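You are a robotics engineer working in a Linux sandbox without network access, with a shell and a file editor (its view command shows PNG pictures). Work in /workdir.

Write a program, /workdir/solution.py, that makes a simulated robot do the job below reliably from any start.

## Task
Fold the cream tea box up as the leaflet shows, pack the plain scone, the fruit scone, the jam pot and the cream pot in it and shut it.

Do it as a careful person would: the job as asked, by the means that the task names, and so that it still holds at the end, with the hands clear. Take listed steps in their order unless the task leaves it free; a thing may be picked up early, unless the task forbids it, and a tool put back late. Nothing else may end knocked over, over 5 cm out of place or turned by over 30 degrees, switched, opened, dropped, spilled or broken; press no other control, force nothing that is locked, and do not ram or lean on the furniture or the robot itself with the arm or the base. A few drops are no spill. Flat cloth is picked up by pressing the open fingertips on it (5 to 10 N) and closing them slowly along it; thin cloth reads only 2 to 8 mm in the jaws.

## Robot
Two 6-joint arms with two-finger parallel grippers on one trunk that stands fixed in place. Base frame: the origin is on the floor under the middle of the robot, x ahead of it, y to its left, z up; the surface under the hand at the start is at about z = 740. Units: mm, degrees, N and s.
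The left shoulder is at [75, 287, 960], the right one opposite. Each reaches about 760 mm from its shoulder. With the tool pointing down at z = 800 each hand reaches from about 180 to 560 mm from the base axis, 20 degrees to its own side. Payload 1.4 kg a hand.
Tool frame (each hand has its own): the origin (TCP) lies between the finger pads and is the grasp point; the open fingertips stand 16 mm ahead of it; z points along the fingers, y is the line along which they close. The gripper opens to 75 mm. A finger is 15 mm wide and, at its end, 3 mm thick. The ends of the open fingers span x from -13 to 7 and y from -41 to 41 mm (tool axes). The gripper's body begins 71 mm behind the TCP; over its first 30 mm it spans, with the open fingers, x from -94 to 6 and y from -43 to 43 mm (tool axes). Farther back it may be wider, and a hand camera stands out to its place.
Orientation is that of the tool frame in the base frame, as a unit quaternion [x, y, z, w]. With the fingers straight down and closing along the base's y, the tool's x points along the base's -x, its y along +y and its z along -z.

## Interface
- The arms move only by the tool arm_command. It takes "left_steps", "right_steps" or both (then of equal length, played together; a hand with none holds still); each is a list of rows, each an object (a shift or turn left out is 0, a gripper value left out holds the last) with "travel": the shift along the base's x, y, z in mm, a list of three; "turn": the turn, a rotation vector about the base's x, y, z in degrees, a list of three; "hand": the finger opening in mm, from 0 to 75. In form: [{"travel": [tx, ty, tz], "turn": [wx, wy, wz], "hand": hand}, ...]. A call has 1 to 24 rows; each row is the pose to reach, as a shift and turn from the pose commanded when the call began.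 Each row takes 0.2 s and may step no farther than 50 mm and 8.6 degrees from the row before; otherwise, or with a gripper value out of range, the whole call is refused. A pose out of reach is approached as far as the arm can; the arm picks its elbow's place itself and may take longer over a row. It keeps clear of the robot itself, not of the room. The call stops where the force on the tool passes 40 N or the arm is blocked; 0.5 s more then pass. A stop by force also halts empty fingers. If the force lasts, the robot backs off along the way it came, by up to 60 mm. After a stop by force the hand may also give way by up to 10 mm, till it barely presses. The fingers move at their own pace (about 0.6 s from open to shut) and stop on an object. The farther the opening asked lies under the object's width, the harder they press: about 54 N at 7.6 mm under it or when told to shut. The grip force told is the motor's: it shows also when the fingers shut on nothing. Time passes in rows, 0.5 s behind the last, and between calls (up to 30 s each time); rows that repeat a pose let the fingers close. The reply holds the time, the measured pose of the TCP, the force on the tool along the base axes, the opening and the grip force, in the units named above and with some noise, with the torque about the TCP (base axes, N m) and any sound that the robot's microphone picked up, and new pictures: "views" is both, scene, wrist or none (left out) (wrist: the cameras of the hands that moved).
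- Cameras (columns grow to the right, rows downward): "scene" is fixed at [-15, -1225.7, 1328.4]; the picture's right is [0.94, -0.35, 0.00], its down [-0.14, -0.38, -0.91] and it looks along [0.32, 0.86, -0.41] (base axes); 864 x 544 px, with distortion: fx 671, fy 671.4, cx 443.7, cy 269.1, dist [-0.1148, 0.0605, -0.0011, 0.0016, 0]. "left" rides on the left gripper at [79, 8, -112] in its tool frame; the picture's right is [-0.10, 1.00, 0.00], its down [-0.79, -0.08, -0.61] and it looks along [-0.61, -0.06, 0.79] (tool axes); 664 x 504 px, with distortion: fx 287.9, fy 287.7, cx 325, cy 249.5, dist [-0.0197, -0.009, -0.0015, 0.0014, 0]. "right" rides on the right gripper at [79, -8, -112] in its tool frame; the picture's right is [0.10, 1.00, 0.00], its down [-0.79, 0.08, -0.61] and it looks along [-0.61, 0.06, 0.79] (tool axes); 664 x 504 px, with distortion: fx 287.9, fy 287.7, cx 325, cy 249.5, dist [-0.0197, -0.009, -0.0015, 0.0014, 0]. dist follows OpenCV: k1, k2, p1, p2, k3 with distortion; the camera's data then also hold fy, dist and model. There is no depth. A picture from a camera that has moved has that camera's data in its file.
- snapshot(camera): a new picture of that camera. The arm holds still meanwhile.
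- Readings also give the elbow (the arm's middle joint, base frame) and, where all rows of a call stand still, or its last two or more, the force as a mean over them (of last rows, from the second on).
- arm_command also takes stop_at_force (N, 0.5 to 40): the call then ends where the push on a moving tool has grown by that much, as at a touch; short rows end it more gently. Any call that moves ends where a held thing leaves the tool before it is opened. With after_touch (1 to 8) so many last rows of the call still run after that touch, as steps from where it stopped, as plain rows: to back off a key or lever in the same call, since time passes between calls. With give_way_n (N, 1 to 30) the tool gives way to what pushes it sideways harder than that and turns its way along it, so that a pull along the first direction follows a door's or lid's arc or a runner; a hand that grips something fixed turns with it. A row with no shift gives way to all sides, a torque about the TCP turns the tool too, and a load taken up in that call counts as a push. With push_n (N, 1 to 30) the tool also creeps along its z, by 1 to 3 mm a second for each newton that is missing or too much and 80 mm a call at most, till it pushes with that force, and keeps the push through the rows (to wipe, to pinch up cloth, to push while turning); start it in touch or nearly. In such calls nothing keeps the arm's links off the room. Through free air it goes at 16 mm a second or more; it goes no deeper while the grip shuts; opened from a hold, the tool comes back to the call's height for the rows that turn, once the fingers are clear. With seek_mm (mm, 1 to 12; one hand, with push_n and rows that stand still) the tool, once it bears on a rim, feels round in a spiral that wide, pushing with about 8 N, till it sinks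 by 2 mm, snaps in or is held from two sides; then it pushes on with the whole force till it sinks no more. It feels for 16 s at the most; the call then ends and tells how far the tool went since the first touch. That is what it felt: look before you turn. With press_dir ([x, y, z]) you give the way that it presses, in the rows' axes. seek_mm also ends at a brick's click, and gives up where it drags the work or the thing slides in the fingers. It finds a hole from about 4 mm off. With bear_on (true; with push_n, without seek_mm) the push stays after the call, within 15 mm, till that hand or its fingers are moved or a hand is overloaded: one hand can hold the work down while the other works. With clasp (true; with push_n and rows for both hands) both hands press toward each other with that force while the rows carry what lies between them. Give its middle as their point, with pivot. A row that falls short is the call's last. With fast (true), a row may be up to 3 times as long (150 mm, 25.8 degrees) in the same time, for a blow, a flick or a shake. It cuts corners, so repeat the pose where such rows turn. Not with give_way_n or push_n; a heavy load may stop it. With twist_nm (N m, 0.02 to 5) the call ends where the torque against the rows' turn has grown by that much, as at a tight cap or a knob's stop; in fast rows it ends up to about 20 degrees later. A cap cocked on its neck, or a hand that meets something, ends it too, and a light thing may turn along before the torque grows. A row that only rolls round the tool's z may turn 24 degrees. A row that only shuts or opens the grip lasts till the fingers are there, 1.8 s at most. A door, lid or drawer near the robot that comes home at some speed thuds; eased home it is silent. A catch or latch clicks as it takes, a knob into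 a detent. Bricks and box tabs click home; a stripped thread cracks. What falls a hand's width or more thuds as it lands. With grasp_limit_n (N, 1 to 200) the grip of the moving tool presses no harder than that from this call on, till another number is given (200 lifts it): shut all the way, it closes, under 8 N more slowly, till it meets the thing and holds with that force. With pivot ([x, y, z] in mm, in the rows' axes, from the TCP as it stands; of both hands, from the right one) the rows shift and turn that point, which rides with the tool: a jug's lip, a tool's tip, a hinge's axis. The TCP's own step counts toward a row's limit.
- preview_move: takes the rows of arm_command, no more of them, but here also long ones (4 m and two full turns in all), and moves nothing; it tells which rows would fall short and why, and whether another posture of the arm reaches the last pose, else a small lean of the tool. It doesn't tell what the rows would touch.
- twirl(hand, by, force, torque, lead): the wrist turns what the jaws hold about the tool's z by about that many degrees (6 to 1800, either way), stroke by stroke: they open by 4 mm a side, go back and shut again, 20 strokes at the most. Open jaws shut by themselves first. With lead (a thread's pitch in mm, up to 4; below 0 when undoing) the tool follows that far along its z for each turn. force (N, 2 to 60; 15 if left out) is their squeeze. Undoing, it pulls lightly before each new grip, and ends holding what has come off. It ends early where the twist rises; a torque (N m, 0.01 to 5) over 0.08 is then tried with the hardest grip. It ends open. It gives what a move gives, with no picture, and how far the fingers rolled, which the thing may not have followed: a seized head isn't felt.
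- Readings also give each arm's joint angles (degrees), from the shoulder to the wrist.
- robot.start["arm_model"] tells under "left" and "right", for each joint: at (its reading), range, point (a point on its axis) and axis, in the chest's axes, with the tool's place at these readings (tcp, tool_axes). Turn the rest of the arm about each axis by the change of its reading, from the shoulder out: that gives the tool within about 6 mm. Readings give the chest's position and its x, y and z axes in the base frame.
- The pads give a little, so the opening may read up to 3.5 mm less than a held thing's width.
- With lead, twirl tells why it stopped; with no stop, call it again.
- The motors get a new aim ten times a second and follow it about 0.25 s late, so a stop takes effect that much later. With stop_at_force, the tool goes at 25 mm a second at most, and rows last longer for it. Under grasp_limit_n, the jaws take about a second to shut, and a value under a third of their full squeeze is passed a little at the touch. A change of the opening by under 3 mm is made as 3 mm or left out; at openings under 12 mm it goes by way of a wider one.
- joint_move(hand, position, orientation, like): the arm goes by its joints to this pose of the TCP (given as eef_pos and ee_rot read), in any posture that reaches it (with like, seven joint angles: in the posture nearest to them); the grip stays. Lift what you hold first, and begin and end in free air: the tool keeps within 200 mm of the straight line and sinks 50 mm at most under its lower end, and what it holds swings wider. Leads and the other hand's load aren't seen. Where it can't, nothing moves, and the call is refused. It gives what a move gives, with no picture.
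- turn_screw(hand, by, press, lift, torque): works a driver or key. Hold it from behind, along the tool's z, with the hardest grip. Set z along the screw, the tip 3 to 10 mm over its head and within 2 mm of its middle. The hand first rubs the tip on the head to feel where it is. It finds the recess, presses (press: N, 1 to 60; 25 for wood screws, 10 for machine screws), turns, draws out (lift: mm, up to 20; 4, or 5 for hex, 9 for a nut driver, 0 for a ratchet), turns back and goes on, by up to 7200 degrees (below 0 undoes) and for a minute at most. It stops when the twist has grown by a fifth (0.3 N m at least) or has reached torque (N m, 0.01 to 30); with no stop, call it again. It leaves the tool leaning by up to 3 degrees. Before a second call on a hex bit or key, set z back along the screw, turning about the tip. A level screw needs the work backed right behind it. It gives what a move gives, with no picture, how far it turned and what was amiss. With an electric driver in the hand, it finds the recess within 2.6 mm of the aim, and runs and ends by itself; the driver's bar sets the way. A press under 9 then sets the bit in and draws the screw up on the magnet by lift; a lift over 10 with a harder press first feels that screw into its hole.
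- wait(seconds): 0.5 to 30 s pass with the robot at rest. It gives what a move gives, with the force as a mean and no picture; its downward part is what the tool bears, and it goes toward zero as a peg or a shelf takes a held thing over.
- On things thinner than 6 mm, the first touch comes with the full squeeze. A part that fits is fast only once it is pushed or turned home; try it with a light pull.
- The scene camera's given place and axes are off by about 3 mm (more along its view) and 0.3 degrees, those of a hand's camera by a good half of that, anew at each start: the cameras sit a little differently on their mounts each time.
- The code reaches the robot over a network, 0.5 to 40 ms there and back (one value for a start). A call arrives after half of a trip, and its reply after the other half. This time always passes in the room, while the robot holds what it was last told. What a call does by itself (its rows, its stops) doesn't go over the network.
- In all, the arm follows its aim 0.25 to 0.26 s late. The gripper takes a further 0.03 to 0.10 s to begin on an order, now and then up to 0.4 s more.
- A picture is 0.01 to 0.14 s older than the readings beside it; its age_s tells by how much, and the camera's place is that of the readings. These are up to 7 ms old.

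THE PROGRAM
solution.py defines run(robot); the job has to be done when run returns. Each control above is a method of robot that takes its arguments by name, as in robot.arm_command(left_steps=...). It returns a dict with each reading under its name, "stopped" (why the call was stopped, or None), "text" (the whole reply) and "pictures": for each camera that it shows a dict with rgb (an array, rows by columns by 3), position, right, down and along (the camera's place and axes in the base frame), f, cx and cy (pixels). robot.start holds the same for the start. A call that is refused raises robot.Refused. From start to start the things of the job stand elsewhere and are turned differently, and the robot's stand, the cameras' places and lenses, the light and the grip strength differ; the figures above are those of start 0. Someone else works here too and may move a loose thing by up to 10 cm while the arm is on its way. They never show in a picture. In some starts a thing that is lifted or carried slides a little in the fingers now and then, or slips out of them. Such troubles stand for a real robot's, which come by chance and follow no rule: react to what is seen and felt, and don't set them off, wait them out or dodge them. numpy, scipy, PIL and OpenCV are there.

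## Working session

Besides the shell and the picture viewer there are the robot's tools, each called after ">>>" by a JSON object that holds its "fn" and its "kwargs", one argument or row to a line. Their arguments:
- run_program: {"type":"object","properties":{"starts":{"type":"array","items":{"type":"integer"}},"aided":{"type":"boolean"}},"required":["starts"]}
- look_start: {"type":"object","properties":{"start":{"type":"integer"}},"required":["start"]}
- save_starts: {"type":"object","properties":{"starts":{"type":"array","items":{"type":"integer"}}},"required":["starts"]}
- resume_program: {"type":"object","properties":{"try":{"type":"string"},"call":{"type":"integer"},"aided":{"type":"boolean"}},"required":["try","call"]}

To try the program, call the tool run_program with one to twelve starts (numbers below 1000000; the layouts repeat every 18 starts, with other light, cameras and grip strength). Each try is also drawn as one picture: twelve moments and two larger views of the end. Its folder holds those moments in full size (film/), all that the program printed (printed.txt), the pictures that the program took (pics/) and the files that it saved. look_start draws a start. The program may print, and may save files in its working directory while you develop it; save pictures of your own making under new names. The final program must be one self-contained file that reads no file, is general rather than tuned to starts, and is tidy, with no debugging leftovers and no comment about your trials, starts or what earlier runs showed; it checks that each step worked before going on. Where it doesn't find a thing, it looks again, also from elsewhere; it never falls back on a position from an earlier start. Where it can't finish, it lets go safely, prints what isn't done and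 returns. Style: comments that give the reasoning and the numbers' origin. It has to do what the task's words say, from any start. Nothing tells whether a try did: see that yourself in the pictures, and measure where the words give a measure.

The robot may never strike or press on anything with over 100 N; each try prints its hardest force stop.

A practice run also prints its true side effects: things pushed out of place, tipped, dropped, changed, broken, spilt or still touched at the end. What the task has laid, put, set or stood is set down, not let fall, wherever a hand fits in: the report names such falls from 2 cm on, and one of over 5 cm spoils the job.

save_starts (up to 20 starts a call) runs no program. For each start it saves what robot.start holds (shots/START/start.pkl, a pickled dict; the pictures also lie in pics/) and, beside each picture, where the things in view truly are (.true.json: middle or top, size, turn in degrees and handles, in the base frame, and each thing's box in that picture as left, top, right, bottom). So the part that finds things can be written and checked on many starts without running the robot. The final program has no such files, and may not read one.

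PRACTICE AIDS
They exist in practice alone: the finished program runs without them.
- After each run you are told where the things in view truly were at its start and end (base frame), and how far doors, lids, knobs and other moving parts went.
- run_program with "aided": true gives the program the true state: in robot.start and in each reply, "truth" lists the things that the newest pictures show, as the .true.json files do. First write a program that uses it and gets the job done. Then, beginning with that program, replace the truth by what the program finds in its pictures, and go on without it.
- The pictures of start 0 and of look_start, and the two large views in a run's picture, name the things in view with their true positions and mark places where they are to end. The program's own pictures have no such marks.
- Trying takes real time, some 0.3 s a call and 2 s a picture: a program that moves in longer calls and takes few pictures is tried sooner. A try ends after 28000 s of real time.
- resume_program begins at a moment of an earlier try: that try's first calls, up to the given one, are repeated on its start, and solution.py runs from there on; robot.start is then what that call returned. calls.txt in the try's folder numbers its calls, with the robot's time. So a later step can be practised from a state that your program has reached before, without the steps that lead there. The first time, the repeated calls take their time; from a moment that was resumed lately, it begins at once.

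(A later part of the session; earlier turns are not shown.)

```bash
cd /workdir; cat src/e_job.py; cat dv.py; cat stub.sh; cat ed.py
```

```text
# ---------------------------------------------------------------- the job

class Job(Packer):
    """The leaflet's steps. Each is checked by sight or by sound, and repeated until it holds."""

    def work(self, what, done, act, *creases, tries=4):
        """Repeat act(attempt) until done(). The act gives the angles it should leave, as a start for the look."""
        for attempt in range(tries):
            if done():
                return
            try:
                self.angles.update(act(attempt) or {})
                self.troubled = False
            except (Trouble, self.robot.Refused) as trouble:
                print(f'{what}: {trouble}')
                self.troubled = True
                self.retreat()
            self.inspect(*creases)
        if not done():
            raise Trouble(f'could not {what}')

    def take_stock(self):
        """Find the blank; in a second round, look at each loose crease anew, in case an earlier look was mistaken."""
        if not self.room:
            return self.survey()
        groups = [[side + part for part in (' side', ' front ear', ' back ear')] for side in SIDES.values()]
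        groups += [['front wall', 'wall top', 'inner wall']]
        groups += [['back wall', 'lid', name] for name in ('far wing', 'near wing', 'flap')]
        for group in groups:
            loose = [name for name in group if name not in self.sight.locked]
            if loose:
                self.inspect(*loose)

    def fold_side(self, s):
        name, *ears = (SIDES[s] + part for part in (' side', ' front ear', ' back ear'))

        def act(attempt):
            start = self.angles[name]
            if start > 7:
                # A side that has been folded before goes some 10 degrees farther under the same stroke.
                self.sweep('left' if s > 0 else 'right', s, 148 - 2 * s + (start > 35) * (2 * attempt - 8))
                return {name: 86, **dict.fromkeys(ears, -12)}
            if s > 0:
                self.peel()
            else:
                self.fold_side(1)
                self.tip('left', 1, 45, (-97, -50), (-84, 0), -X, 46)
            return {name: 15}

        # Once its ear is turned in, a side can only be nudged.
        self.work(f'raise the {name}', lambda: self.angles[name] > 82 or self.angles[ears[0]] > 45,
                  act, name, *ears, tries=7)

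    def fold_sides(self):
        # The box is tipped by its far side, which may get bent back by that, and so is checked once more.
        for s in (1, -1, 1):
            self.fold_side(s)

    def fold_ears(self, hand, end, order, angle):
        names = {s: f'{SIDES[s]} {end} ear' for s in order}

        def out():
            # A side that leans in shows that its ear has caught in a slot before it was creased.
            return [s for s in order
                    if self.angles[names[s]] < 76 or end == 'front' and self.angles[SIDES[s] + ' side'] > 93]

        def act(attempt):
            # One ear at a time leaves more freedom for where the box lies.
            sides = out()[:1] if attempt else out()
            self.ears(hand, sides, angle + 2 * attempt)
            return {names[s]: 92 for s in sides}

        self.work(f'turn the {end} ears in', lambda: not out(), act, *names.values(), tries=5)

    def fold_front(self):
        wall = 'front wall', 'wall top', 'inner wall'

        def start(attempt):
            self.tip('right', -1, -62, (5, 112), (0, 89), Y, 33 + 4 * attempt, lean=34)
            return {'front wall': 13}

        def roll(attempt):
            # A wall that stays up has its tabs at the mouths of their slots, and may need no more than a press.
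            if attempt % 2 and self.angles['front wall'] > 85:
                self.seat()
            else:
                self.roll(self.angles['front wall'], self.angles['wall top'] + self.angles['inner wall'])
            return dict(zip(wall, (89, 81, 99) if self.clicks else (52, 53, 10)))

        def seat(attempt):
            self.seat()
            # The latched wall holds itself, the front ears and the sides square.
            square = {side + part: 90 for side in SIDES.values() for part in (' side', ' front ear')}
            square.update(zip(wall, (89, 88, 91)))
            self.sight.locked.update(square)
            return square

        if self.angles['front wall'] < 75:
            self.fold_ears('left', 'front', (-1, 1), 142)
            self.work('start the front wall', lambda: self.angles['front wall'] > 8, start, 'front wall')
            # A side that leans out lifts the tip of its ear into the way of the inner wall.
            for s, side in SIDES.items():
                with contextlib.suppress(Trouble):
                    self.work(f'set the {side} side upright', lambda: self.angles[side + ' side'] > 85.5,
                              lambda attempt: self.nudge(s, 3 * attempt), side + ' side', tries=2)
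        # Each of the two tabs clicks as it goes home.
        self.work('latch the front wall', lambda: self.clicks >= 2, roll, *wall, tries=6)
        self.work('seat the front wall', lambda: 'front wall' in self.sight.locked, seat)

    def lid_is_up(self):
        """Whether a finger can get under the lid's edge."""
        return self.angles['back wall'] + self.angles['lid'] > 13

    def fold_back_ears(self):
        if not self.lid_is_up():
            self.fold_ears('right', 'back', (1, -1), 146)

    def fold_back(self):
        def act(attempt):
            if self.lid_is_up():
                self.raise_wall()
                return {'back wall': 46, 'lid': 10}
            # Pressing on the lid keeps the wall flat as well, and leaves the hands more room. Turning about a line
            # 3 mm inside the crease keeps the crease on the table.
            self.tip('left', -1, 42, (10, -180), (0, -86), -Y, 52, lean=42)
            return {'back wall': 18, 'lid': 0}

        # It springs back to about half, and stands only once the lid is shut.
        self.work('raise the back wall', lambda: self.angles['back wall'] > 34, act, 'back wall', 'lid', tries=5)

    def fold_wings(self):
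        # The slants keep the wrist's roll within its range and the elbow off the trunk; 154 springs back to 90.
        for s, slants, least in ((-1, (12, 12, 22), 48), (1, (-10, 5, 50), 0)):
            name = SIDES[s] + ' wing'

            def act(attempt):
                self.bend(name, (102 * s, -279), s, slants, 154, least)
                return {name: 91}

            def done():
                # Under 86 degrees a wing would land on top of the side wall. The pictures may read a few degrees
                # short, so a stroke that went all the way with the card in the jaws gets the benefit of the doubt.
                return self.angles[name] > (87 if self.troubled else 80) or not self.lid_is_open()

            self.work(f'fold the {name}', done, act, 'back wall', 'lid', name, tries=5)

    def fold_flap(self):
        def act(attempt):
            self.bend('flap', (0, -324), 1, (-45,) * 3, 98)
            return {'flap': 58}

        # Much more than 60 degrees would leave the flap too little spring to hold the lid shut.
        self.work('fold the flap', lambda: self.angles['flap'] > 48 or not self.lid_is_open(), act,
                  'back wall', 'lid', 'flap', tries=5)

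    def in_place(self, name, foot, within):
        return foot is not None and np.linalg.norm(self.box.local(foot)[:2] - FOOD[name].spot) < within

    def stow(self, name):
        foot, failures = None, 0
        for _ in range(6):
            try:
                if foot is None:
                    self.fold_back()
                    self.moor()
                    foot = self.find(name)
                if self.in_place(name, foot, 12):
                    self.packed[name] = self.box.local(foot)
                    return
                self.carry(name, foot, failures)
                foot = self.glimpse(name, self.glance()[FOOD[name].hand])[0]
            except (Trouble, self.robot.Refused) as trouble:
                print(f'pack the {name}: {trouble}')
                foot, failures = None, failures + 1
                self.inspect('back wall', 'lid')
        raise Trouble(f'could not pack the {name}')

    def pack(self):
        def done():
            # All four are looked at once more; within 18 mm of its spot an item is clear of the wings and the flap.
            if self.packed and self.lid_is_open():
                view = self.view('left')
                self.packed = {name: spot for name, spot in self.packed.items()
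                               if self.in_place(name, self.glimpse(name, view)[0], 18)}
            return len(self.packed) == len(FOOD)

        def act(attempt):
            for name in FOOD:
                if name not in self.packed:
                    self.stow(name)

        self.work('pack the food', done, act, 'back wall', 'lid', tries=2)

    def shut(self):
        def act(attempt):
            self.fold_back()
            self.shut_lid()
            return {'back wall': 88, 'lid': 94, 'flap': 85}

        # A lid whose flap has missed springs back by 30 degrees or more.
        self.work('shut the lid', lambda: self.angles['back wall'] > 80 and self.angles['lid'] > 86, act,
                  'back wall', 'lid')

    def perform(self):
        steps = {'find the blank': self.take_stock,
                 'raise the sides': self.fold_sides,
                 'roll the front wall': self.fold_front,
                 'turn the back ears in': self.fold_back_ears,
                 'raise the back wall': self.fold_back,
                 'fold the wings': self.fold_wings,
                 'fold the flap': self.fold_flap,
                 'pack the food': self.pack,
                 'shut the lid': self.shut}
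        # A step that already holds is passed over, so a second round takes up wherever something is amiss.
        for _ in range(2):
            left = list(steps)
            try:
                while left:
                    steps[left[0]]()
                    left.pop(0)
                return print('The box is folded, packed and shut.')
            except (Trouble, self.robot.Refused, ValueError) as trouble:    # the last: a fit with no solution
                print(f'{left[0]}: {trouble}')
                self.retreat()
        print('Not done:', ', '.join(left))


def run(robot):
    Job(robot).perform()
# development wrapper: logging, comparison with the truth, checkpoints for resume
import sys,pickle,glob,os,copy,time,traceback
for _f in sorted(glob.glob('/workdir/src/*.py')): exec(compile(open(_f).read().replace('\ndef run(','\ndef real_run('),_f,'exec'))
import builtins
if 'MOCK' not in globals():
    _log=open('log.txt','w',buffering=1)
    def print(*a,**k): builtins.print(*a,**dict(k,file=_log))
def main(robot,f,state=None):
    d=Dev(robot,state)
    try: f(d); builtins.print('done')
    except Exception as e: traceback.print_exc(file=_log); builtins.print('FAILED',repr(e))
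np.set_printoptions(suppress=True,linewidth=200,precision=1)
SHORT={'right side':'RS','left side':'LS','right front ear':'RFE','left front ear':'LFE','right back ear':'RBE','left back ear':'LBE','front wall':'FW','wall top':'WT','inner wall':'IW','back wall':'BW','lid':'LID','lid flap':'FL','right lid wing':'RW','left lid wing':'LW'}
MINE={v:k.replace('right','near').replace('left','far').replace('lid ','') for k,v in SHORT.items()}
class Spy:
    "wraps the robot, keeps the truth"
    def __init__(s,robot):
        s.r=robot; s.start=dict(robot.start); s.Refused=robot.Refused; s.T={}; s.n=0; s.fresh=set(); s.see(s.start); s.last=s.start
        if 'arm_model' not in s.start: s.start['arm_model']=pickle.load(open('/workdir/shots/0/start.pkl','rb'))['arm_model']
    def see(s,r):
        if r.get('truth') is not None and 'clock' in r:
            s.fresh={t['name'] for t in r['truth']}; s.T.update({t['name']:t for t in r['truth']}); s.derive()
        s.clock=r.get('clock',getattr(s,'clock',0))
    def derive(s):
        N='cream tea box '; s.extra=set()
        if N[:-1] not in s.fresh: return
        loc=lambda n,k:s.pose().local(s.T[N+n][k])[1:]-(0,1.3)
        put=lambda n,a:(s.T.setdefault(N+n,{'axis':[-1,0,0]}).update(now=a),s.extra.add(N+n))
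        hinge=None
        if N+'lid' in s.fresh: hinge=loc('lid','pivot')
        elif N+'lid flap' in s.fresh:
            v=loc('lid flap','pivot')-(-89,0); L=np.linalg.norm(v)
            lid=np.degrees(np.arccos(np.clip((L*L-43.2**2-168**2)/2/43.2/168,-1,1)))
            if N+'back wall' not in s.fresh: put('back wall',np.degrees(np.arctan2(v[1],-v[0])-np.arcsin(168*np.sin(np.radians(lid))/L))%360)
            put('lid',lid)
        if hinge is not None and N+'back wall' not in s.fresh: put('back wall',np.degrees(np.arctan2(hinge[1],-89-hinge[0])))
    extra=()
    def __getattr__(s,k):
        def f(**kw):
            r=getattr(s.r,k)(**kw); s.n+=1; s.see(r)
            if 'left_eef_pos' in r: s.last=r
            ex=[l for l in r['text'].split('\n') if l and not l.startswith(('left_','right_','chest','clock','every row','left joints','right joints','pic'))]
            if ex and k!='snapshot': print('   !',s.n,k,str(ex)[:200])
            return r
        return f
    def pose(s):
        b=s.T['cream tea box']; c=b['centre']; yaw=b['yaw']%360-180
        for n,sg in (('cream tea box back wall',-1),('cream tea box front wall',1)):
            if n in s.fresh:
                a=s.T[n]['axis']; yaw=np.clip(np.degrees(np.arctan2(sg*a[1],sg*a[0])),yaw-.5,yaw+.5)
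        return Pose((c[0],c[1],740),turn(Z,yaw))
    def angles(s):
        out={}
        for k,v in SHORT.items():
            k='cream tea box '+k
            if k in s.T: out[v]=(s.T[k]['now'],'' if k in s.fresh else '~' if k in s.extra else '?')
        return out
class Dev(Job):
    SAVE=('sight','room','clicks','gauge','notes')
    def __init__(s,robot,state=None):
        Job.__init__(s,Spy(robot)); s.spy=s.robot; s.mock=type(robot).__name__=='Mock'; s.gauge=None; s.shown={}; s.notes={}; s.log=[]; s.dir=os.getcwd()
        if s.mock:
            for a in s.arms.values(): a.fault[:]=0
        if state:
            d=[pickle.load(open(f,'rb')) for f in glob.glob(f'/workdir/runs/{state}/ck_*.pkl')]; d=min(d,key=lambda d:abs(d['clock']-s.spy.clock)); print('resumed',d['tag'],d['clock'],s.spy.clock)
            g=s.sight; g.faults[:]=d['faults']; g.doubt=d['doubt']; g.levers=d['levers']; g.locked=set(d.get('locked',g.locked)); g.box=g.kept=Pose(*d['box']); s.angles.update(d['angles'])
            s.room=Room.__new__(Room); s.room.__dict__.update(d['room']); s.clicks=d['clicks']; s.gauge=d['gauge'] and Pose(*d['gauge']); s.spy.T={**d['T'],**s.spy.T}; s.spy.n=d['n']; s.notes=d['notes']
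            s.__dict__.update(d.get('more',{})); s.berth=Pose(*(d.get('berth') or d['box']))
            for h,a in s.arms.items():
                new=Arm(d['start'],h); a.__dict__.update({k:v for k,v in new.__dict__.items() if k in('home','range','points','axes','tool')}); a.command=Pose(*d['cmd'][h])
            s.spy.start.update(d['start'])
    def state(s):
        g=s.sight; P=lambda p:p and (p.p,p.R)
        return dict(clock=s.spy.clock,n=s.spy.n,faults=g.faults.copy(),doubt=g.doubt.copy(),levers=g.levers,locked=set(g.locked),box=P(g.kept),angles=dict(s.angles),room=s.room and s.room.__dict__,clicks=s.clicks,gauge=P(s.gauge),T=copy.deepcopy(s.spy.T),notes=s.notes,
                    cmd={h:P(a.command) for h,a in s.arms.items()},start={k:v for k,v in s.spy.start.items() if k not in('pictures','truth')},more={k:getattr(s,k) for k in('packed','seen') if hasattr(s,k)},berth=P(s.berth))
    def checkpoint(s,tag):
        if not s.mock: pickle.dump(dict(s.state(),tag=tag),open(f'ck_{s.spy.n:04d}.pkl','wb'))
    def true_box(s):
        t=s.spy.pose(); return Pose(s.gauge.at(t.p),s.gauge.R@t.R)
    def report(s,full=False):
        out=f'box{s.box.p[:2]} {s.box.yaw:.1f}'; T=s.spy.angles()
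        if 'cream tea box' in s.spy.T and not s.mock:
            if s.gauge is None: t=s.spy.pose(); R=s.box.R@t.R.T; s.gauge=Pose(s.box.p-R@t.p,R)
            t=s.true_box(); out+=f' err{t.local(s.box.p)[:2]} {s.box.yaw-t.yaw:.1f}'
        for k,n in MINE.items():
            a=s.angles[n]; t,q=T.get(k,(a,'?')); old=s.shown.get(k,(0,0))
            if abs(a-old[0])>2.5 or abs(t-old[1])>2.5 or (abs(a-t)>4 and q!='?') or (full and abs(a)>2): out+=f' {k}={a:.0f}/{t:.0f}{q}'; s.shown[k]=(a,t)
        return out
    def say(s,tag,*hands,point=TIP):
        print(s.spy.n,f'{s.spy.clock:.0f}s',tag,*[f"{h[0].upper()}{s.box.local(s.arms[h].pose.at(point))} F{s.arms[h].force@s.box.R} w{s.arms[h].width}" for h in hands],
              ' '.join(f'{k}={t:.1f}{q}' for k,(t,q) in s.spy.angles().items() if k in s.watch),('tb'+str(s.box.local(s.true_box().p)[:2])) if s.gauge else '',s.tab() if 'IW' in s.watch else '')
    watch=()
    def shot(s,*cams):
        for c in cams: s.robot.snapshot(camera=c)
    def views(s,cameras=HANDS):
        pics={c:s.robot.snapshot(camera=c)['pictures'][c] for c in cameras}
        s.entry=dict(s.state(),room=None,pics={c:dict(p,rgb=cv2.imencode('.png',np.asarray(p['rgb']))[1]) for c,p in pics.items()},reply={k:v for k,v in s.spy.last.items() if k not in('pictures','truth')},truth=s.spy.angles(),creases=(),caller=sys._getframe(1).f_code.co_name)
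        s.entry['n']=s.spy.n; pickle.dump(s.entry,open(f'look_{s.spy.n:04d}.pkl','wb'))
        return [s.sight.view(c,p) for c,p in pics.items()]
    def survey(s):
        if s.mock:
            s.sight.release(s.spy.pose()); s.room=Room.__new__(Room); s.room.edge=0; s.room.free=np.full((10,10),99.); return
        if s.room: return
        Job.survey(s); print(s.spy.n,'survey',s.report(),'edge',s.room.edge,*[a.fault[16:19] for a in s.arms.values()]); s.checkpoint('survey')
    def look(s,views,creases=(),need=.35):
        if s.mock: return True
        t=time.time(); s.entry.update(need=need,creases=creases,caller=sys._getframe(1).f_code.co_name); pickle.dump(s.entry,open(f'look_{s.spy.n:04d}.pkl','wb'))
        ok=s.sight.update(views,creases,need); sh=copy.deepcopy(s.sight).fit(copy.deepcopy(views),(2,),learn=False)
        print(s.spy.n,f'{s.spy.clock:.0f}s','  ',s.entry['caller'],'' if ok else 'FAILED',np.round(np.array(sh)*100).astype(int),s.report())
        if s.trust:
            for k,(t,q) in s.spy.angles().items():
                if q!='?' and abs(s.angles[MINE[k]]-t)>s.trust: print('   OVERRIDE',k); s.angles[MINE[k]]=t
        return ok
    trust=0
    def inspect(s,*c): Job.inspect(s,*c); s.checkpoint('inspect')
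    def touch(s,*a): z=Job.touch(s,*a); print('   floor',round(z,1)); return z
    def lay(s,*a,**k):
        if not s.mock: Job.lay(s,*a,**k)
    def place(s,hand,spot,R,point=TIP,width=None,force=None):
        p=Job.place(s,hand,spot,R,point,width,force)
        if force is not None: p.nominal=(s.box.tool(spot,R,point,width),s.box.R@force)
        return p
    def move(s,goals,**kw):
        if s.mock:
            for h,g in goals.items():
                g=g[-1] if isinstance(g,list) else g; n=getattr(g,'nominal',None)
                s.spy.r.actual[h]=n and (s.arms[h].as_read(n[0]),-n[1]+3*Z)
        f=sys._getframe(1); who=[]
        while f and len(who)<4:
            if f.f_code.co_filename.startswith('/workdir/src') and f.f_code.co_name not in('lead','bear','<lambda>','act','work'): who.append(f'{f.f_code.co_name}:{f.f_lineno}')
            f=f.f_back
        P=lambda p:(p.p,p.R,p.w)
        e=dict(n=s.spy.n,who=who,now={h:P(a.command) for h,a in s.arms.items()},w={h:a.width for h,a in s.arms.items()},q={h:a.q for h,a in s.arms.items()},box=s.box and (s.box.p,s.box.yaw),
               path={h:[P(s.arms[h].as_read(p)) for p in (g if isinstance(g,list) else [g])] for h,g in goals.items()})
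        try: r=Job.move(s,goals,**kw)
        finally:
            e['end']={h:(a.q,a.force) for h,a in s.arms.items()}
            with open(s.dir+'/moves.pkl','ab') as o: pickle.dump(e,o)
        if s.trace: s.say('mv',*s.trace)
        return r
    trace=()
    def grip(s,hand,width,limit=200):
        r=Job.grip(s,hand,width,limit)
        if s.trace: s.say(f'grip {width}/{limit}',*s.trace)
        return r
    def tab(s):
        T=s.spy.angles(); a=np.cumsum([T[k][0] for k in('FW','WT','IW')]); v=lambda a:vec(*cos_sin(a))
        return 'tab'+str(vec(89,1.35)+43*v(a[0])+6.7*v(a[1])+44.2*v(a[2]))
    def wait(s,seconds):
        Job.wait(s,seconds)
        if seconds>=3 and not s.mock:
            T=s.spy.angles(); print('      held',*[f'{k}={t:.0f}{q}' for k,(t,q) in T.items() if abs(t-s.angles[MINE[k]])>6 and q!='?'],'F',*[a.force@s.box.R for a in s.arms.values()])
    def item(s,name):
        t=s.spy.T.get(name)
        return None if t is None or s.gauge is None else s.gauge.at(t['centre'])
    def slid(s,name,view,width):
        r=Job.slid(s,name,view,width); a=s.arms[FOOD[name].hand]; t=s.spy.T.get(name); t=a.pose.p[2]-21-t['foot_top_z'][0] if t else 99
        if r>5 or abs(r-t)>4: print(s.spy.n,'   slid',round(r),'true',round(t),'w',a.width,width)
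        return r
    def take(s,name):
        w=Job.take(s,name); print(s.spy.n,'   took',name[:5],w); return w
    def glimpse(s,name,hand):
        f,m=Job.glimpse(s,name,hand); t=s.item(name); T=s.spy.T.get(name,{})
        print(s.spy.n,f'{s.spy.clock:.0f}s  see',name[:5],f if f is None else np.round(f),f'{m:.2f}','' if t is None or f is None else f'err{(f-t)[:2]} z{T["foot_top_z"][0]:.0f}','' if name in s.spy.fresh else 'stale',f'TILT{T["tilt"]}' if T.get('tilt',0)>5 else '')
        return f,m
    def bear(s,name,poses,**k):
        try: Job.bear(s,name,poses,**k)
        finally:
            a=s.arms[FOOD[name].hand]; t=s.item(name)
            if t is None or np.linalg.norm(t-a.pose.p+(0,0,6))>7 or not s.holds(name): print(s.spy.n,'   bear z',round(a.pose.p[2]-740),'w',a.width,None if t is None else np.round(t-a.pose.p),'tilt',s.spy.T.get(name,{}).get('tilt'),'' if name in s.spy.fresh else 'stale')
def _logged(name):
    f=getattr(Job,name)
    def g(s,*a,**k):
        print(s.spy.n,f'{s.spy.clock:.0f}s',name.upper(),*[np.round(x.p[:2]) if isinstance(x,Pose) else round(x) if isinstance(x,float) else x for x in a if not isinstance(x,(tuple,np.ndarray))])
        r=f(s,*a,**k)
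        if name=='roll' and s.mock: s.clicks=2
        return r
    setattr(Dev,name,g)
for _n in ('slide','haul','peel','sweep','tip','ears','nudge','roll','seat','bend','raise_wall','shut_lid','carry'):
    if hasattr(Job,_n): _logged(_n)

STEPS=('survey','fold_sides','fold_front','fold_back_ears','fold_back','fold_wings','fold_flap','pack','shut')
def whole(d,first='survey',last='shut'):
    if (first,last)==('survey','shut'): d.perform()
    else:
        for n in STEPS[STEPS.index(first):STEPS.index(last)+1]: getattr(d,n)()
    d.shot('scene'); print('END',d.report(True))
#!/bin/bash
# ./stub.sh "body of f(d)" [state]
printf 'def run(robot):\n    exec(open("/workdir/dv.py").read(),globals())\n    def f(d):\n        %s\n    main(robot,f%s)\n' "$1" "${2:+,'$2'}" > /workdir/solution.py
def sub(f,a,b):
    f={'a':'src/a_core.py','b':'src/b_sight.py','c':'src/c_fold.py','d':'src/d_pack.py','e':'src/e_job.py'}.get(f,f); f='/workdir/'+f
    s=open(f).read(); assert s.count(a)==1,(f,s.count(a),a); open(f,'w').write(s.replace(a,b))
def cut(f,a,z,b):
    "replace from a up to (not including) z"
    f={'a':'src/a_core.py','b':'src/b_sight.py','c':'src/c_fold.py','d':'src/d_pack.py','e':'src/e_job.py'}.get(f,f); f='/workdir/'+f
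    s=open(f).read(); assert s.count(a)==1,(f,s.count(a),a); i=s.index(a); j=s.index(z,i+1) if z else len(s); open(f,'w').write(s[:i]+b+s[j:])
```

```bash
cd /workdir; cat src/a_core.py
```

```text
"""Fold the cream tea box from its flat blank, pack the scones and the pots, and shut it.

The arms' readings lie millimetres and degrees from the truth, so the blank serves as a gauge: a model of its
panels is fitted to the pictures of both hand cameras, and each fit gives the box's pose, the creases' angles and
the arms' own faults. The soft joints serve as springs: to push with some force, a hand is sent beyond its
place by as much as the joints give. The sizes of card and food were measured in the pictures, and the forces
with the arms. Units are mm, degrees, N and s.
"""
import collections
import contextlib
import itertools
import math
import re

import cv2
import numpy as np
from scipy.optimize import least_squares
from scipy.spatial.transform import Rotation

TABLE = 740.0                       # height of the table top
CARD = 2.7                          # thickness of the card
X, Y, Z = np.eye(3)
DOWN = np.diag([-1.0, 1.0, -1.0])   # fingers straight down, closing along y
TIP = np.array([0.0, 0.0, 16.0])    # the fingertips in the tool frame
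HANDS = ('left', 'right')
SIGN = {'left': 1, 'right': -1}     # the side of the base's y that a hand lives on
OTHER = {'left': 'right', 'right': 'left'}


class Trouble(Exception):
    """A step did not work."""


def vec(*v):
    return np.array(v, float)


def unit(v):
    return v / np.linalg.norm(v)


def cos_sin(degrees):
    return math.cos(math.radians(degrees)), math.sin(math.radians(degrees))


def turn(axis, degrees):
    """Rotation matrix about a unit axis."""
    (c, s), (x, y, z) = cos_sin(degrees), axis
    k = np.array([[0, -z, y], [z, 0, -x], [-y, x, 0]])
    return np.eye(3) + s * k + (1 - c) * k @ k


def from_rotvec(degrees):
    return Rotation.from_rotvec(degrees, degrees=True).as_matrix()


def to_rotvec(R):
    return Rotation.from_matrix(R).as_rotvec(degrees=True)


def orthonormal(M):
    u, _, v = np.linalg.svd(M)
    return u @ v


class Pose:
    """Place p and axes R of a tool or a frame; for a tool also the opening w (None: keep it)."""

    def __init__(self, p, R, w=None):
        self.p, self.R, self.w = np.array(p, float), R, w

    def at(self, point):
        return self.p + np.asarray(point, float) @ self.R.T

    def local(self, point):
        return (np.asarray(point, float) - self.p) @ self.R

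    def shifted(self, by):
        return Pose(self.p + by, self.R, self.w)

    def seen_from(self, frame):
        return Pose(frame.local(self.p), frame.R.T @ self.R, self.w)

    def placed_in(self, frame):
        return Pose(frame.at(self.p), frame.R @ self.R, self.w)

    def opened(self, w):
        return Pose(self.p, self.R, w)

    def tool(self, place, R, point=TIP, w=None):
        """The tool pose that puts a point of the tool at a place; place and R are given in this frame."""
        R = self.R @ R
        return Pose(self.at(place) - R @ point, R, w)

    @property
    def yaw(self):
        return math.degrees(math.atan2(self.R[1, 0], self.R[0, 0]))


# ---------------------------------------------------------------- arms

class Arm:
    """One arm: its chain, its latest readings and how far these lie from the truth."""

    JOINTS = [0, 1, 3, 4, 5, 6]     # the third of the seven readings belongs to no joint
    # Give of the joints in degrees per N m, from the lag under load: servo plus the flex that no reading shows.
    FLEX = vec(0.05, 0.05, 0.17, 1.1, 0.5, 0.5)
    GIVE = np.degrees(1 / vec(200, 350, 250, 15, 15, 9)) + FLEX
    # The faults that part the readings from the truth: joint offsets (6, degrees), sag under the arm's own weight
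    # (4, degrees per N m), shifts of the shoulder and of the tool (3 + 3, mm), and the camera's shift and turn on
    # its mount (3 mm + 3 degrees). Each has a usual value and a spread.
    USUAL = np.r_[np.zeros(6), FLEX[1:5], np.zeros(12)]
    SPREAD = np.r_[1, 1, 1.5, 1.5, 1.5, 4, 0.05, 0.1, 0.4, 0.4, [5] * 3, [1.5] * 3, [2] * 3, [0.2] * 3]

    def __init__(self, start, hand):
        model, chest = start['arm_model'][hand], vec(*start['chest position'])
        self.hand = hand
        self.home = np.array(model['at'], float)[self.JOINTS]
        self.range = np.array(model['range'], float)[self.JOINTS]
        self.points = np.array(model['point'], float)[self.JOINTS] + chest
        self.axes = np.array([unit(a) for a in np.array(model['axis'], float)[self.JOINTS]])
        self.tool = Pose(chest + model['tcp'], orthonormal(np.array(model['tool_axes'], float).T))
        self.fault = self.USUAL
        self.read(start)
        self.command = self.reading

    def read(self, reply):
        h = self.hand
        self.reading = Pose(reply[h + '_eef_pos'], Rotation.from_quat(reply[h + '_ee_rot']).as_matrix())
        self.q = np.array(reply[h + '_joint angles'], float)[self.JOINTS]
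        self.force = np.array(reply[h + '_contact_force'], float)
        self.width = reply[h + '_width']

    def chain(self, q):
        """The tool's pose and each joint's point and axis at the joint angles q."""
        R, t, points, axes = np.eye(3), np.zeros(3), [], []
        for point, axis, angle in zip(self.points, self.axes, q - self.home):
            points.append(R @ point + t)
            axes.append(R @ axis)
            r = turn(axis, angle)
            t, R = t + R @ (point - r @ point), R @ r
        return Pose(R @ self.tool.p + t, R @ self.tool.R), np.array(points), np.array(axes)

    def solve(self, pose, q=None):
        """Joint angles for a pose, and the degrees left to the nearest joint end (below 0: out of reach)."""
        q = self.home if q is None else q
        for _ in range(40):
            now, points, axes = self.chain(q)
            miss = np.r_[pose.p - now.p, 200 * np.radians(to_rotvec(pose.R @ now.R.T))]
            if np.abs(miss).max() < 0.1:
                return q, min((q - self.range[:, 0]).min(), (self.range[:, 1] - q).min())
            J = np.r_[np.cross(axes, now.p - points).T, 200 * axes.T]
            step = np.degrees(np.linalg.solve(J.T @ J + 25 * np.eye(6), J.T @ miss))
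            q = q + step * min(1, 20 / np.abs(step).max())
        return q, -np.linalg.norm(miss)

    def stretch(self, pose):
        """The distance from shoulder to wrist at a pose, by the arm's model: 516 mm when the elbow is straight."""
        # The last two axes meet at this point of the tool, 74 mm from the wrist's first axis in the arm's plane.
        cross = pose.at((-44, 0, -166)) - self.points[0]
        out = unit(cross * (1, 1, 0))
        wrist = cross - 74 * unit(out * (out @ pose.R[:, 2]) + Z * pose.R[2, 2])
        return np.linalg.norm(wrist - 20 * out - 41 * Z)

    def effects(self, q):
        """6 x 16 matrix: how the first 16 faults shift (mm) and turn (degrees) the tool at the angles q."""
        pose, points, axes = self.chain(q)
        # Rough masses (kg) and centres of the links give the weight's torque on each joint.
        links = [(1, 1.2, (points[1] + points[2]) / 2), (2, 1.0, (points[2] + points[3]) / 2),
                 (3, 0.4, points[3]), (4, 0.4, points[4]), (5, 0.7, pose.at((-44, 0, -90)))]
        torque = [sum(m * np.cross(c - points[j], -9.81e-3 * Z) @ axes[j] for k, m, c in links if k >= j)
                  for j in range(1, 5)]
        J = np.r_[np.radians(np.cross(axes, pose.p - points)).T, axes.T]
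        return np.c_[J, J[:, 1:5] * torque, np.eye(6, 3), np.eye(6, 3) @ pose.R]

    def camera_effects(self, camera):
        """How all the faults shift and turn the hand's camera, which is now read to be at that place."""
        effects = self.effects(self.q)
        effects[:3] += np.radians(np.cross(effects[3:].T, camera - self.reading.p)).T
        return np.c_[effects, np.kron(np.eye(2), self.reading.R)]

    def corrected(self, pose, q, way=1):
        """The true pose for a read one (way 1), or the reading for a true one (way -1)."""
        e = way * self.effects(q) @ self.fault[:16]
        return Pose(pose.p + e[:3], from_rotvec(e[3:]) @ pose.R, pose.w)

    @property
    def pose(self):
        return self.corrected(self.reading, self.q)

    @property
    def aim(self):
        return self.corrected(self.command, self.q).opened(None)

    def as_read(self, pose):
        return self.corrected(pose, self.solve(pose, self.q)[0], -1)

    def pushing(self, pose, force, point=TIP):
        """The pose to command so that the soft arm stands at `pose` while `point` pushes with `force`."""
        q = self.solve(pose, self.q)[0]
        now, points, axes = self.chain(q)
        bent = self.chain(q + self.GIVE * (np.cross(axes, now.at(point) - points) @ force) / 1000)[0]
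        return Pose(pose.p + bent.p - now.p, bent.R @ now.R.T @ pose.R, pose.w)


class Body:
    """Moves both arms through true poses."""

    SAFE = TABLE + 68               # fingertips at this height clear the open tray and all the food

    def __init__(self, robot):
        self.robot = robot
        self.arms = {h: Arm(robot.start, h) for h in HANDS}
        self.clicks = 0

    def note(self, reply):
        for arm in self.arms.values():
            arm.read(reply)
        self.clicks += ' '.join(re.findall(r'heard:.*', reply['text'])).count('click')
        return reply

    def rows(self, hand, poses):
        now = self.arms[hand].command
        return [dict(travel=(p.p - now.p).tolist(), turn=to_rotvec(p.R @ now.R.T).tolist(),
                     **({} if p.w is None else {'hand': float(p.w)})) for p in poses]

    def paths(self, goals):
        """Goals (a pose or a list for each hand) as lists of equal length, in terms of the readings."""
        goals = {h: g if isinstance(g, list) else [g] for h, g in goals.items()}
        n = max(map(len, goals.values()))
        paths = {h: [self.arms[h].as_read(p) for p in g] for h, g in goals.items()}
        # Should a nearly straight arm sag through, it could not be led back.
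        if any(self.arms[h].stretch(pose) > 513 for h in paths for pose in paths[h]):
            raise Trouble('an arm does not reach so far')
        return {h: p + p[-1:] * (n - len(p)) for h, p in paths.items()}

    def move(self, goals, step=12, twist=4, rest=0, carrying=False, **options):
        """Straight lines through the goals at `step` mm and `twist` degrees a row, then `rest` rows still."""
        poses = {h: p + p[-1:] * rest for h, p in self.cut(self.paths(goals), step, twist).items()}
        idle = {h: arm.reading for h, arm in self.arms.items() if h not in goals}
        while any(poses.values()):
            part = {h: p[:24] for h, p in poses.items()}
            reply = self.note(self.robot.arm_command(**{h + '_steps': self.rows(h, p) for h, p in part.items()},
                                                     **options))
            stopped, short = reply['stopped'], [h for h in part if h + ' hand out of reach' in reply['text']]
            aims = {h: part[h][-1] if h in part else arm.command for h, arm in self.arms.items()}
            for h, arm in self.arms.items():
                # A call that was cut short leaves the command where the hand has got to, a stop that of both hands.
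                # An idle hand that was pressing has eased back since, unless it was the cause.
                stood = idle[h] if h in idle and f'({h} hand)' not in (stopped or '') else arm.reading
                arm.command = stood if stopped or h in short else aims[h]
            if stopped and 'left the tool' in stopped and not carrying:
                # Card that touched both fingers for a moment counts as a held thing; the move goes on.
                row = int(re.search(r'stopped in row (\d+)', reply['text']).group(1))
                left = len(next(iter(poses.values()))) - row + 1
                poses = self.cut({h: poses[h][-left:] if h in poses else [aims[h].opened(None)] * left for h in HANDS},
                                 step, twist)
            elif stopped or short:
                raise Trouble(stopped or f'the {short[0]} hand could not get there')
            else:
                poses = {h: p[24:] for h, p in poses.items()}

    def cut(self, paths, step, twist):
        """The paths, from the present commands on, cut into rows."""
        last = {h: self.arms[h].command for h in paths}
        poses = {h: [] for h in paths}
        for goal in (dict(zip(paths, g)) for g in zip(*paths.values())):
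            spin = {h: to_rotvec(goal[h].R @ last[h].R.T) for h in goal}
            n = math.ceil(max(max(np.linalg.norm(goal[h].p - last[h].p) / step, np.linalg.norm(spin[h]) / twist, 0.1)
                              for h in goal) - 1e-6)
            for h in goal:
                poses[h] += [Pose(last[h].p + (goal[h].p - last[h].p) * i / n,
                                  from_rotvec(spin[h] * i / n) @ last[h].R, goal[h].w) for i in range(1, n + 1)]
            last = goal
        return poses

    def possible(self, goals):
        try:
            paths = self.paths(goals)
        except Trouble:
            return False
        reply = self.robot.preview_move(**{h + '_steps': self.rows(h, p) for h, p in paths.items()})
        return 'fall short' not in reply['text']

    @staticmethod
    def raised(pose, height=SAFE):
        return pose.shifted(Z * max(0, height - pose.at(TIP)[2]))

    def eased(self, hand, pose):
        """A pose in free air, leant toward the shoulder until the elbow is bent and no joint is near its end."""
        arm = self.arms[hand]
        axis = unit(np.cross(Z, arm.points[0] - pose.p))
        for lean in 0, 6, 12, 18, 24:
            leant = Pose(pose.p, turn(axis, lean) @ pose.R, pose.w)
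            read = arm.as_read(leant)
            if arm.stretch(read) < 511 and arm.solve(read, arm.q)[1] > 4:
                return leant
        return pose

    def routes(self, goals, heights):
        """Ways from here to the goals: up, across and down; first straight, then with the hands ever more apart."""
        for apart in (None, 0, 60, 130):
            way = {}
            for h, goal in goals.items():
                now, goal = self.arms[h].aim, goal[0] if isinstance(goal, list) else goal
                a, b = (self.eased(h, self.raised(p, heights.get(h, self.SAFE))) for p in (now, goal))
                # The wrist cannot roll through half a turn from DOWN, so a wide roll goes by way of the middle.
                rolls = [Pose(p.p, p.R @ DOWN).yaw for p in (a, b)]
                half = (turn(Z, sum(rolls) / 2) @ DOWN if abs(rolls[0] - rolls[1]) > 100 else
                        from_rotvec(to_rotvec(b.R @ a.R.T) / 2) @ a.R)
                across = [Pose((a.p + b.p) / 2, half, goal.w)]
                if apart is not None:
                    # Between x = 300 and 390 a hand is clear of the trunk and well within reach.
                    across = [p.shifted(vec(np.clip(p.p[0], 300, 390) - p.p[0], SIGN[h] * apart, 0))
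                              for p in [a] + across + [b]]
                way[h] = [a] + across + [b, goal]
            yield way

    def route(self, goals, heights):
        """A way that the arms can go, or None. A list's later poses are not gone to, but have to be in reach."""
        later = {h: g[1:] if isinstance(g, list) else [] for h, g in goals.items()}
        for way in self.routes(goals, heights):
            if self.possible({h: way[h] + later[h] for h in way}):
                return way
        return None

    def travel(self, goals, **heights):
        """Go through free air to the goals, with each hand's fingertips at least at its height."""
        way = self.route(goals, heights)
        if not way:
            raise Trouble('no way for the arms')
        self.move(way, step=45, twist=8.3, rest=1)
        self.settle(goals)

    def settle(self, hands):
        """In free air a hand rests within 4 mm of its command; if not, the command was lost track of."""
        lost = {h: arm.aim for h, arm in self.arms.items()
                if h in hands and np.linalg.norm(arm.command.p - arm.reading.p) > 6}
        if lost:
            self.wait(0.5)
            lost = {h: p for h, p in lost.items() if np.linalg.norm(self.arms[h].pose.p - p.p) > 5}
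            for h in lost:
                self.arms[h].command = self.arms[h].reading
            if lost:
                self.move(lost)

    def grip(self, hand, width, limit=200):
        self.note(self.robot.arm_command(**{hand + '_steps': [{'hand': width}] * 2}, grasp_limit_n=limit))
        return self.arms[hand].width

    def wait(self, seconds):
        self.note(self.robot.wait(seconds=seconds))
```

```bash
cd /workdir; sed -n 1,250p src/c_fold.py
```

```text
# ---------------------------------------------------------------- folding

MOMENT = 195    # N mm at which a long crease yields; let go, it springs back to 0.6 of its widest angle
SET = 10        # s for which a crease has to be held to keep that much


def stance(hand, across, tilt=0, lean=0, toe=0):
    """Tool axes in the box frame. The jaws close along `across`. The tool's top goes `lean` degrees toward its
    camera, which sits on the hand's own side or toward the robot, and `tilt` degrees the way of `across`;
    `toe` turns the camera's side away from it."""
    R = DOWN if abs(across[1]) > 0.5 else turn(Z, -90 * SIGN[hand]) @ DOWN
    return (turn(np.cross(Z, across), tilt) @ turn(np.cross(across, R[:, 0]), toe)
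            @ turn(np.cross(Z, R[:, 0]), lean) @ R)


def corner(R, side=None, width=0):
    """The lowest point of the pad on that side, in the tool frame; the tip is 13 mm wide."""
    return vec(np.clip(40 * -R[2, 0], -6, 7), 0 if side is None else np.sign(R[:, 1] @ side) * width / 2, TIP[2])


class Worker(Body):
    """Looks at the box and brings the hands to it. Places, axes and forces are given in the frame of the box."""

    def __init__(self, robot):
        super().__init__(robot)
        self.sight = Sight(self.arms)
        self.angles = self.sight.angles
        self.room = self.lift_off = self.berth = None
        self.unsure = self.troubled = False

    @property
    def box(self):
        return self.sight.box

    def outline(self):
        return self.sight.card.points(self.sight.card.frames(Pose(np.zeros(3), np.eye(3)), self.angles))

    def facing(self, hand, place, lean, swing=0):
        """Tool axes for reaching straight out from the shoulder to a place, then swung about the vertical."""
        x, y, _ = place - self.arms[hand].points[0]
        return turn(Z, math.degrees(math.atan2(y, x)) + swing) @ stance(hand, Y, 0, lean)

    def span(self, hand, place):
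        """How far out from the arm's upright first axis a place lies."""
        return np.linalg.norm((place - self.arms[hand].points[0])[:2])

    def views(self, cameras=HANDS):
        return [self.sight.view(c, self.robot.snapshot(camera=c)['pictures'][c]) for c in cameras]

    def view(self, hand):
        return self.views([hand])[0]

    def survey(self):
        """Find the blank, learn the arms' faults from how it looks in three unlike postures, and map the table."""
        sight, views = self.sight, []
        postures = [lambda h: Pose((300, 150 * SIGN[h], TABLE + 245), DOWN, 75),
                    lambda h: Pose((370, 310 * SIGN[h], TABLE + 210), turn(Z, 35 * SIGN[h]) @ DOWN, 75),
                    lambda h: Pose((380, 170 * SIGN[h] - 20, TABLE + 160), stance(h, X, 0, 10), 75)]
        for posture in postures + postures:
            self.travel({h: posture(h) for h in HANDS}, left=TABLE + 170, right=TABLE + 170)
            pair = self.views()
            for hand, view in zip(HANDS, pair):
                sight.mount(hand, view)
            if not views:
                anywhere = [sight.search([view], Pose((430, 0, TABLE), np.eye(3)), 220, 60) for view in pair]
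                sight.release(max(anywhere, key=lambda found: found[1])[0])
            for view in pair:
                sight.align(view, 40, 6)
            if min(sight.fit(pair, (14, 10, 6, 4, 2), learn=False)) > 0.5:
                sight.fit(pair, (2, 2))
                views += pair
            elif views:
                sight.release(sight.search(pair, sight.kept, 120, 21)[0])
            if len(views) == 6:
                break
        if len(views) < 4:
            raise Trouble('the blank is not to be seen')
        # The faults are better known now than when the first of these pictures were taken.
        for view in views:
            view.own[:] = 0
            view.aim(sight.faults)
        sight.fit(views, (6, 4, 2), learn=False)
        self.room = Room(sight, views)

    def look(self, views, creases=(), need=0.35):
        return self.sight.update(views, creases, need)

    def glance(self):
        """See from where the hands are that the box is still there; gives each hand's view."""
        views = self.views()
        if not self.look(views):
            raise Trouble('the box is not where it was')
        return dict(zip(HANDS, views))

    def inspect(self, *creases):
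        """After work on the box: look down on it with both hands to see where it lies and how these creases stand."""
        card = self.sight.card
        x, y, _ = np.mean([card.hinges[card.names.index(name)] for name in creases] or [-50 * Y], 0)
        highest = TABLE + self.outline()[:, 2].max()
        top = max(TABLE + 138, highest + 50)
        # From one side a panel's edge looks the same at two angles, so the right hand stands farther the crease's way.
        stagger = {'left': 0, 'right': np.clip(x, -70, 70)}
        views = []
        self.sight.release(self.box)
        # A true fit meets 0.8 or more of the edges; of a shut box, whose white faces are hidden, about 0.55.
        for y, z, lean, need in ((np.clip(y, -100, 10), top, (top - TABLE - 138) / 10, 0.65),
                                 (-60, max(top, TABLE + 240), 8, 0.45)):
            goals = {}
            for h in HANDS:
                # For each degree that it leans, a hand stands 7 mm farther back to see the same.
                spot = self.box.at((-38, y, 0)) + (stagger[h], 120 * SIGN[h], z - TABLE)
                back = max(7 * lean, self.span(h, spot) - 420)
                goals[h] = Pose((max(spot[0] - back, 290), *spot[1:]), stance(h, Y, 0, back / 7), 75)
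            with contextlib.suppress(Trouble):
                self.travel(goals, **dict.fromkeys(HANDS, max(TABLE + 83, highest + 15)))
                views += self.views()
                if self.look(views, creases, need):
                    return
        if not self.look(self.views(HANDS + ('scene',)), creases, 0.4):
            raise Trouble('the box is not to be seen')

    def approach(self, goals, **heights):
        """Travel to poses just over the box and look again, for it may have been moved meanwhile."""
        before = self.box
        self.travel(goals, **heights)
        # Should the box not show from here even after a look from above, the fault lies with the viewpoint.
        self.unsure = not self.look(self.views()) and not self.unsure
        if self.unsure or np.linalg.norm(self.box.p - before.p) > 12 or abs(self.box.yaw - before.yaw) > 4:
            raise Trouble('the box is not where it was')

    def place(self, hand, spot, R, point=TIP, width=None, force=None):
        """The command that puts a point of the tool on a spot, where it pushes with a force."""
        pose = self.box.tool(spot, R, point, width)
        return pose if force is None else self.arms[hand].pushing(pose, self.box.R @ force, point)

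    def rise(self, *hands, height=Body.SAFE):
        now = {h: self.arms[h].pose for h in hands}
        self.move({h: p.shifted(Z * max(5, height - p.at(TIP)[2])) for h, p in now.items()}, step=20)

    def retreat(self):
        """After trouble: take the force off, let go of the card and draw both hands straight back."""
        for back, wider in ((0, 0), (4, 14), (45, 0)):
            goals = {}
            for h, arm in self.arms.items():
                width = min(75, arm.width + wider) if wider else None
                goals[h] = arm.pose.shifted(-back * arm.pose.R[:, 2]).opened(width)
            with contextlib.suppress(Trouble, self.robot.Refused):
                self.move(goals, rest=2, grasp_limit_n=200)

    def lay(self, held, *fingers, reach=(), scraping=False, yaw=0):
        """Slide the box, if need be, to where a step has room that presses on the spot `held` and works at `fingers`.
        `reach` lists hands with poses that move along with the box and must come within reach; `scraping` says
        that the first finger slides on the table, and `yaw` is the turn of the box that suits the step best."""
        outline, edge, middle = self.outline()[::4], self.room.edge, Pose((390, 40, TABLE + 25), DOWN)
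        # Reach goes by the readings, which may lie a centimetre or so from where the pictures put the hands.
        bias = np.mean([arm.as_read(middle).p for arm in self.arms.values()], 0) - middle.p
        reach = [(self.arms[h], self.arms[h].as_read(self.raised(pose)).seen_from(self.box)) for h, pose in reach]

        def strain(box, slack):
            """By about how many mm this pose of the box is amiss. With slack, one that will just do counts as good."""
            spots = box.at([(*spot, 0) for spot in (held, *fingers)])
            (x, y, _), xs = box.p + bias, spots[:, 0] + bias[0]
            gap = self.room.clearance(box.at(outline))
            lacks = [(2, 15 - gap), (20, -gap), (1, 20 - self.room.clearance(spots)),
                     # The holding finger needs 20 mm of table beyond it for a lever.
                     (1, edge + 23 - spots[0, 0]),
                     # A finger that comes down just off the table's edge would catch on that instead of the card.
                     (1, 16 - abs(spots[1, 0] + 2 - edge) if scraping else 0),
                     # With its tips nearer than 247 a hand meets the trunk, and beyond 530 the arm is at full stretch.
                     (2, 254 - xs.min()), (2, xs.max() - 523),
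                     (2, max((arm.stretch(pose.placed_in(box)) for arm, pose in reach), default=0) - 495)]
            # The arms have most freedom with the box 386 ahead and 42 to the left.
            wishes = [(1, box.yaw - yaw, 0.3 if yaw else 0.7), (0.3, x - 386, 4), (0.3, y - 42, 5)]
            return (sum(weight * max(0, lack - slack) for weight, lack in lacks) +
                    sum(weight * max(0, abs(off) - leeway * slack) for weight, off, leeway in wishes))

        goal = min((Pose((x, y, TABLE), turn(Z, yaw + more))
                    for x in range(344, 446, 3) for y in range(-70, 130, 6) for more in (0, -4)),
                   key=lambda box: strain(box, 0))
        # After trouble, a pose that should just do is no longer good enough.
        slack = 2 if self.troubled else 7
        for _ in range(5):
            if strain(self.box, slack) < strain(goal, slack) + 3:
                break
            if self.angles['far side'] > 70:
                self.haul(goal, 44)
            else:
                self.slide(goal)
            self.sight.release(goal)
            self.inspect()
        self.berth = self.box

    def lid_is_open(self):
        return self.angles['back wall'] + self.angles['lid'] < 75

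    def moor(self):
        """Haul the open box back to where it last had room, if it has been moved since."""
        strayed = np.linalg.norm(self.box.p - self.berth.p) > 25 or abs(self.box.yaw - self.berth.yaw) > 8
        if strayed and self.lid_is_open():
            self.haul(self.berth, 30)       # jaws any wider would meet the food
            self.sight.release(self.berth)
            self.inspect()

    def slide(self, goal):
        """Draw the flat blank toward a pose with the shut fingers of both hands pressed on it."""
        # The table rubs all over a pressed panel, so the blank turns best when held by the small panels at its ends.
        flap = self.box.at((0, -308, 0))[0] > max(self.room.edge + 30, 265)
        spots = {'left': vec(0, 133, CARD), 'right': vec(0, -308 if flap else -110, CARD)}
        paths = {}
        for h, arm in self.arms.items():
            start = self.box.at(spots[h])
            way = goal.at(spots[h]) - start
            # At a lean of 10 the tips stand right under the wrist's axis, and neither dig in nor lift when dragged.
            R = self.facing(h, start + way / 2, np.interp(self.span(h, start), (450, 560), (10, 24)))
            on = Pose(start - R @ corner(R), R, 0)
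            # The card slides under half the pressing force, and the fingers creep on it by a quarter of their way.
            drag = 3.5 * way / max(6, np.linalg.norm(way))
            paths[h] = [on, arm.pushing(on, -7 * Z, corner(R)),
                        arm.pushing(on.shifted(1.25 * way), drag - 7 * Z, corner(R))]
        self.approach({h: path[0].shifted(25 * Z) for h, path in paths.items()})
        self.move(paths, step=9, rest=2)
        self.move({h: arm.pose for h, arm in self.arms.items()})
        self.rise(*HANDS)

    def haul(self, goal, width):
        """Take the box to a pose by a side wall, which the left jaws straddle at that width."""
        R, side = stance('left', X, 0, 30), -1 if self.angles['near side'] > 70 else 1

        def at(box, off=0):
            return box.tool(vec(side * 85.5, 40, 17) - off * R[:, 2], R, corner(R))

        self.approach({'left': at(self.box, 45).opened(width)})
        self.move({'left': at(self.box)}, rest=1)
        self.grip('left', 0, 30)
        self.move({'left': at(goal).shifted(Z)}, rest=2)
        self.grip('left', width)
        self.move({'left': at(goal, 40)}, step=20)
        self.rise('left')


class Folder(Worker):
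    """The moves that fold the card. In most of them one hand holds the box down while the other works."""

    def over(self, hand, spot, lean=31):
        """The pose from which the shut fingers come down to hold a spot of flat card."""
        R = stance(hand, X, 0, lean)
        return self.place(hand, vec(*spot, CARD)[:3] + 27 * Z, R, corner(R), 0)
```

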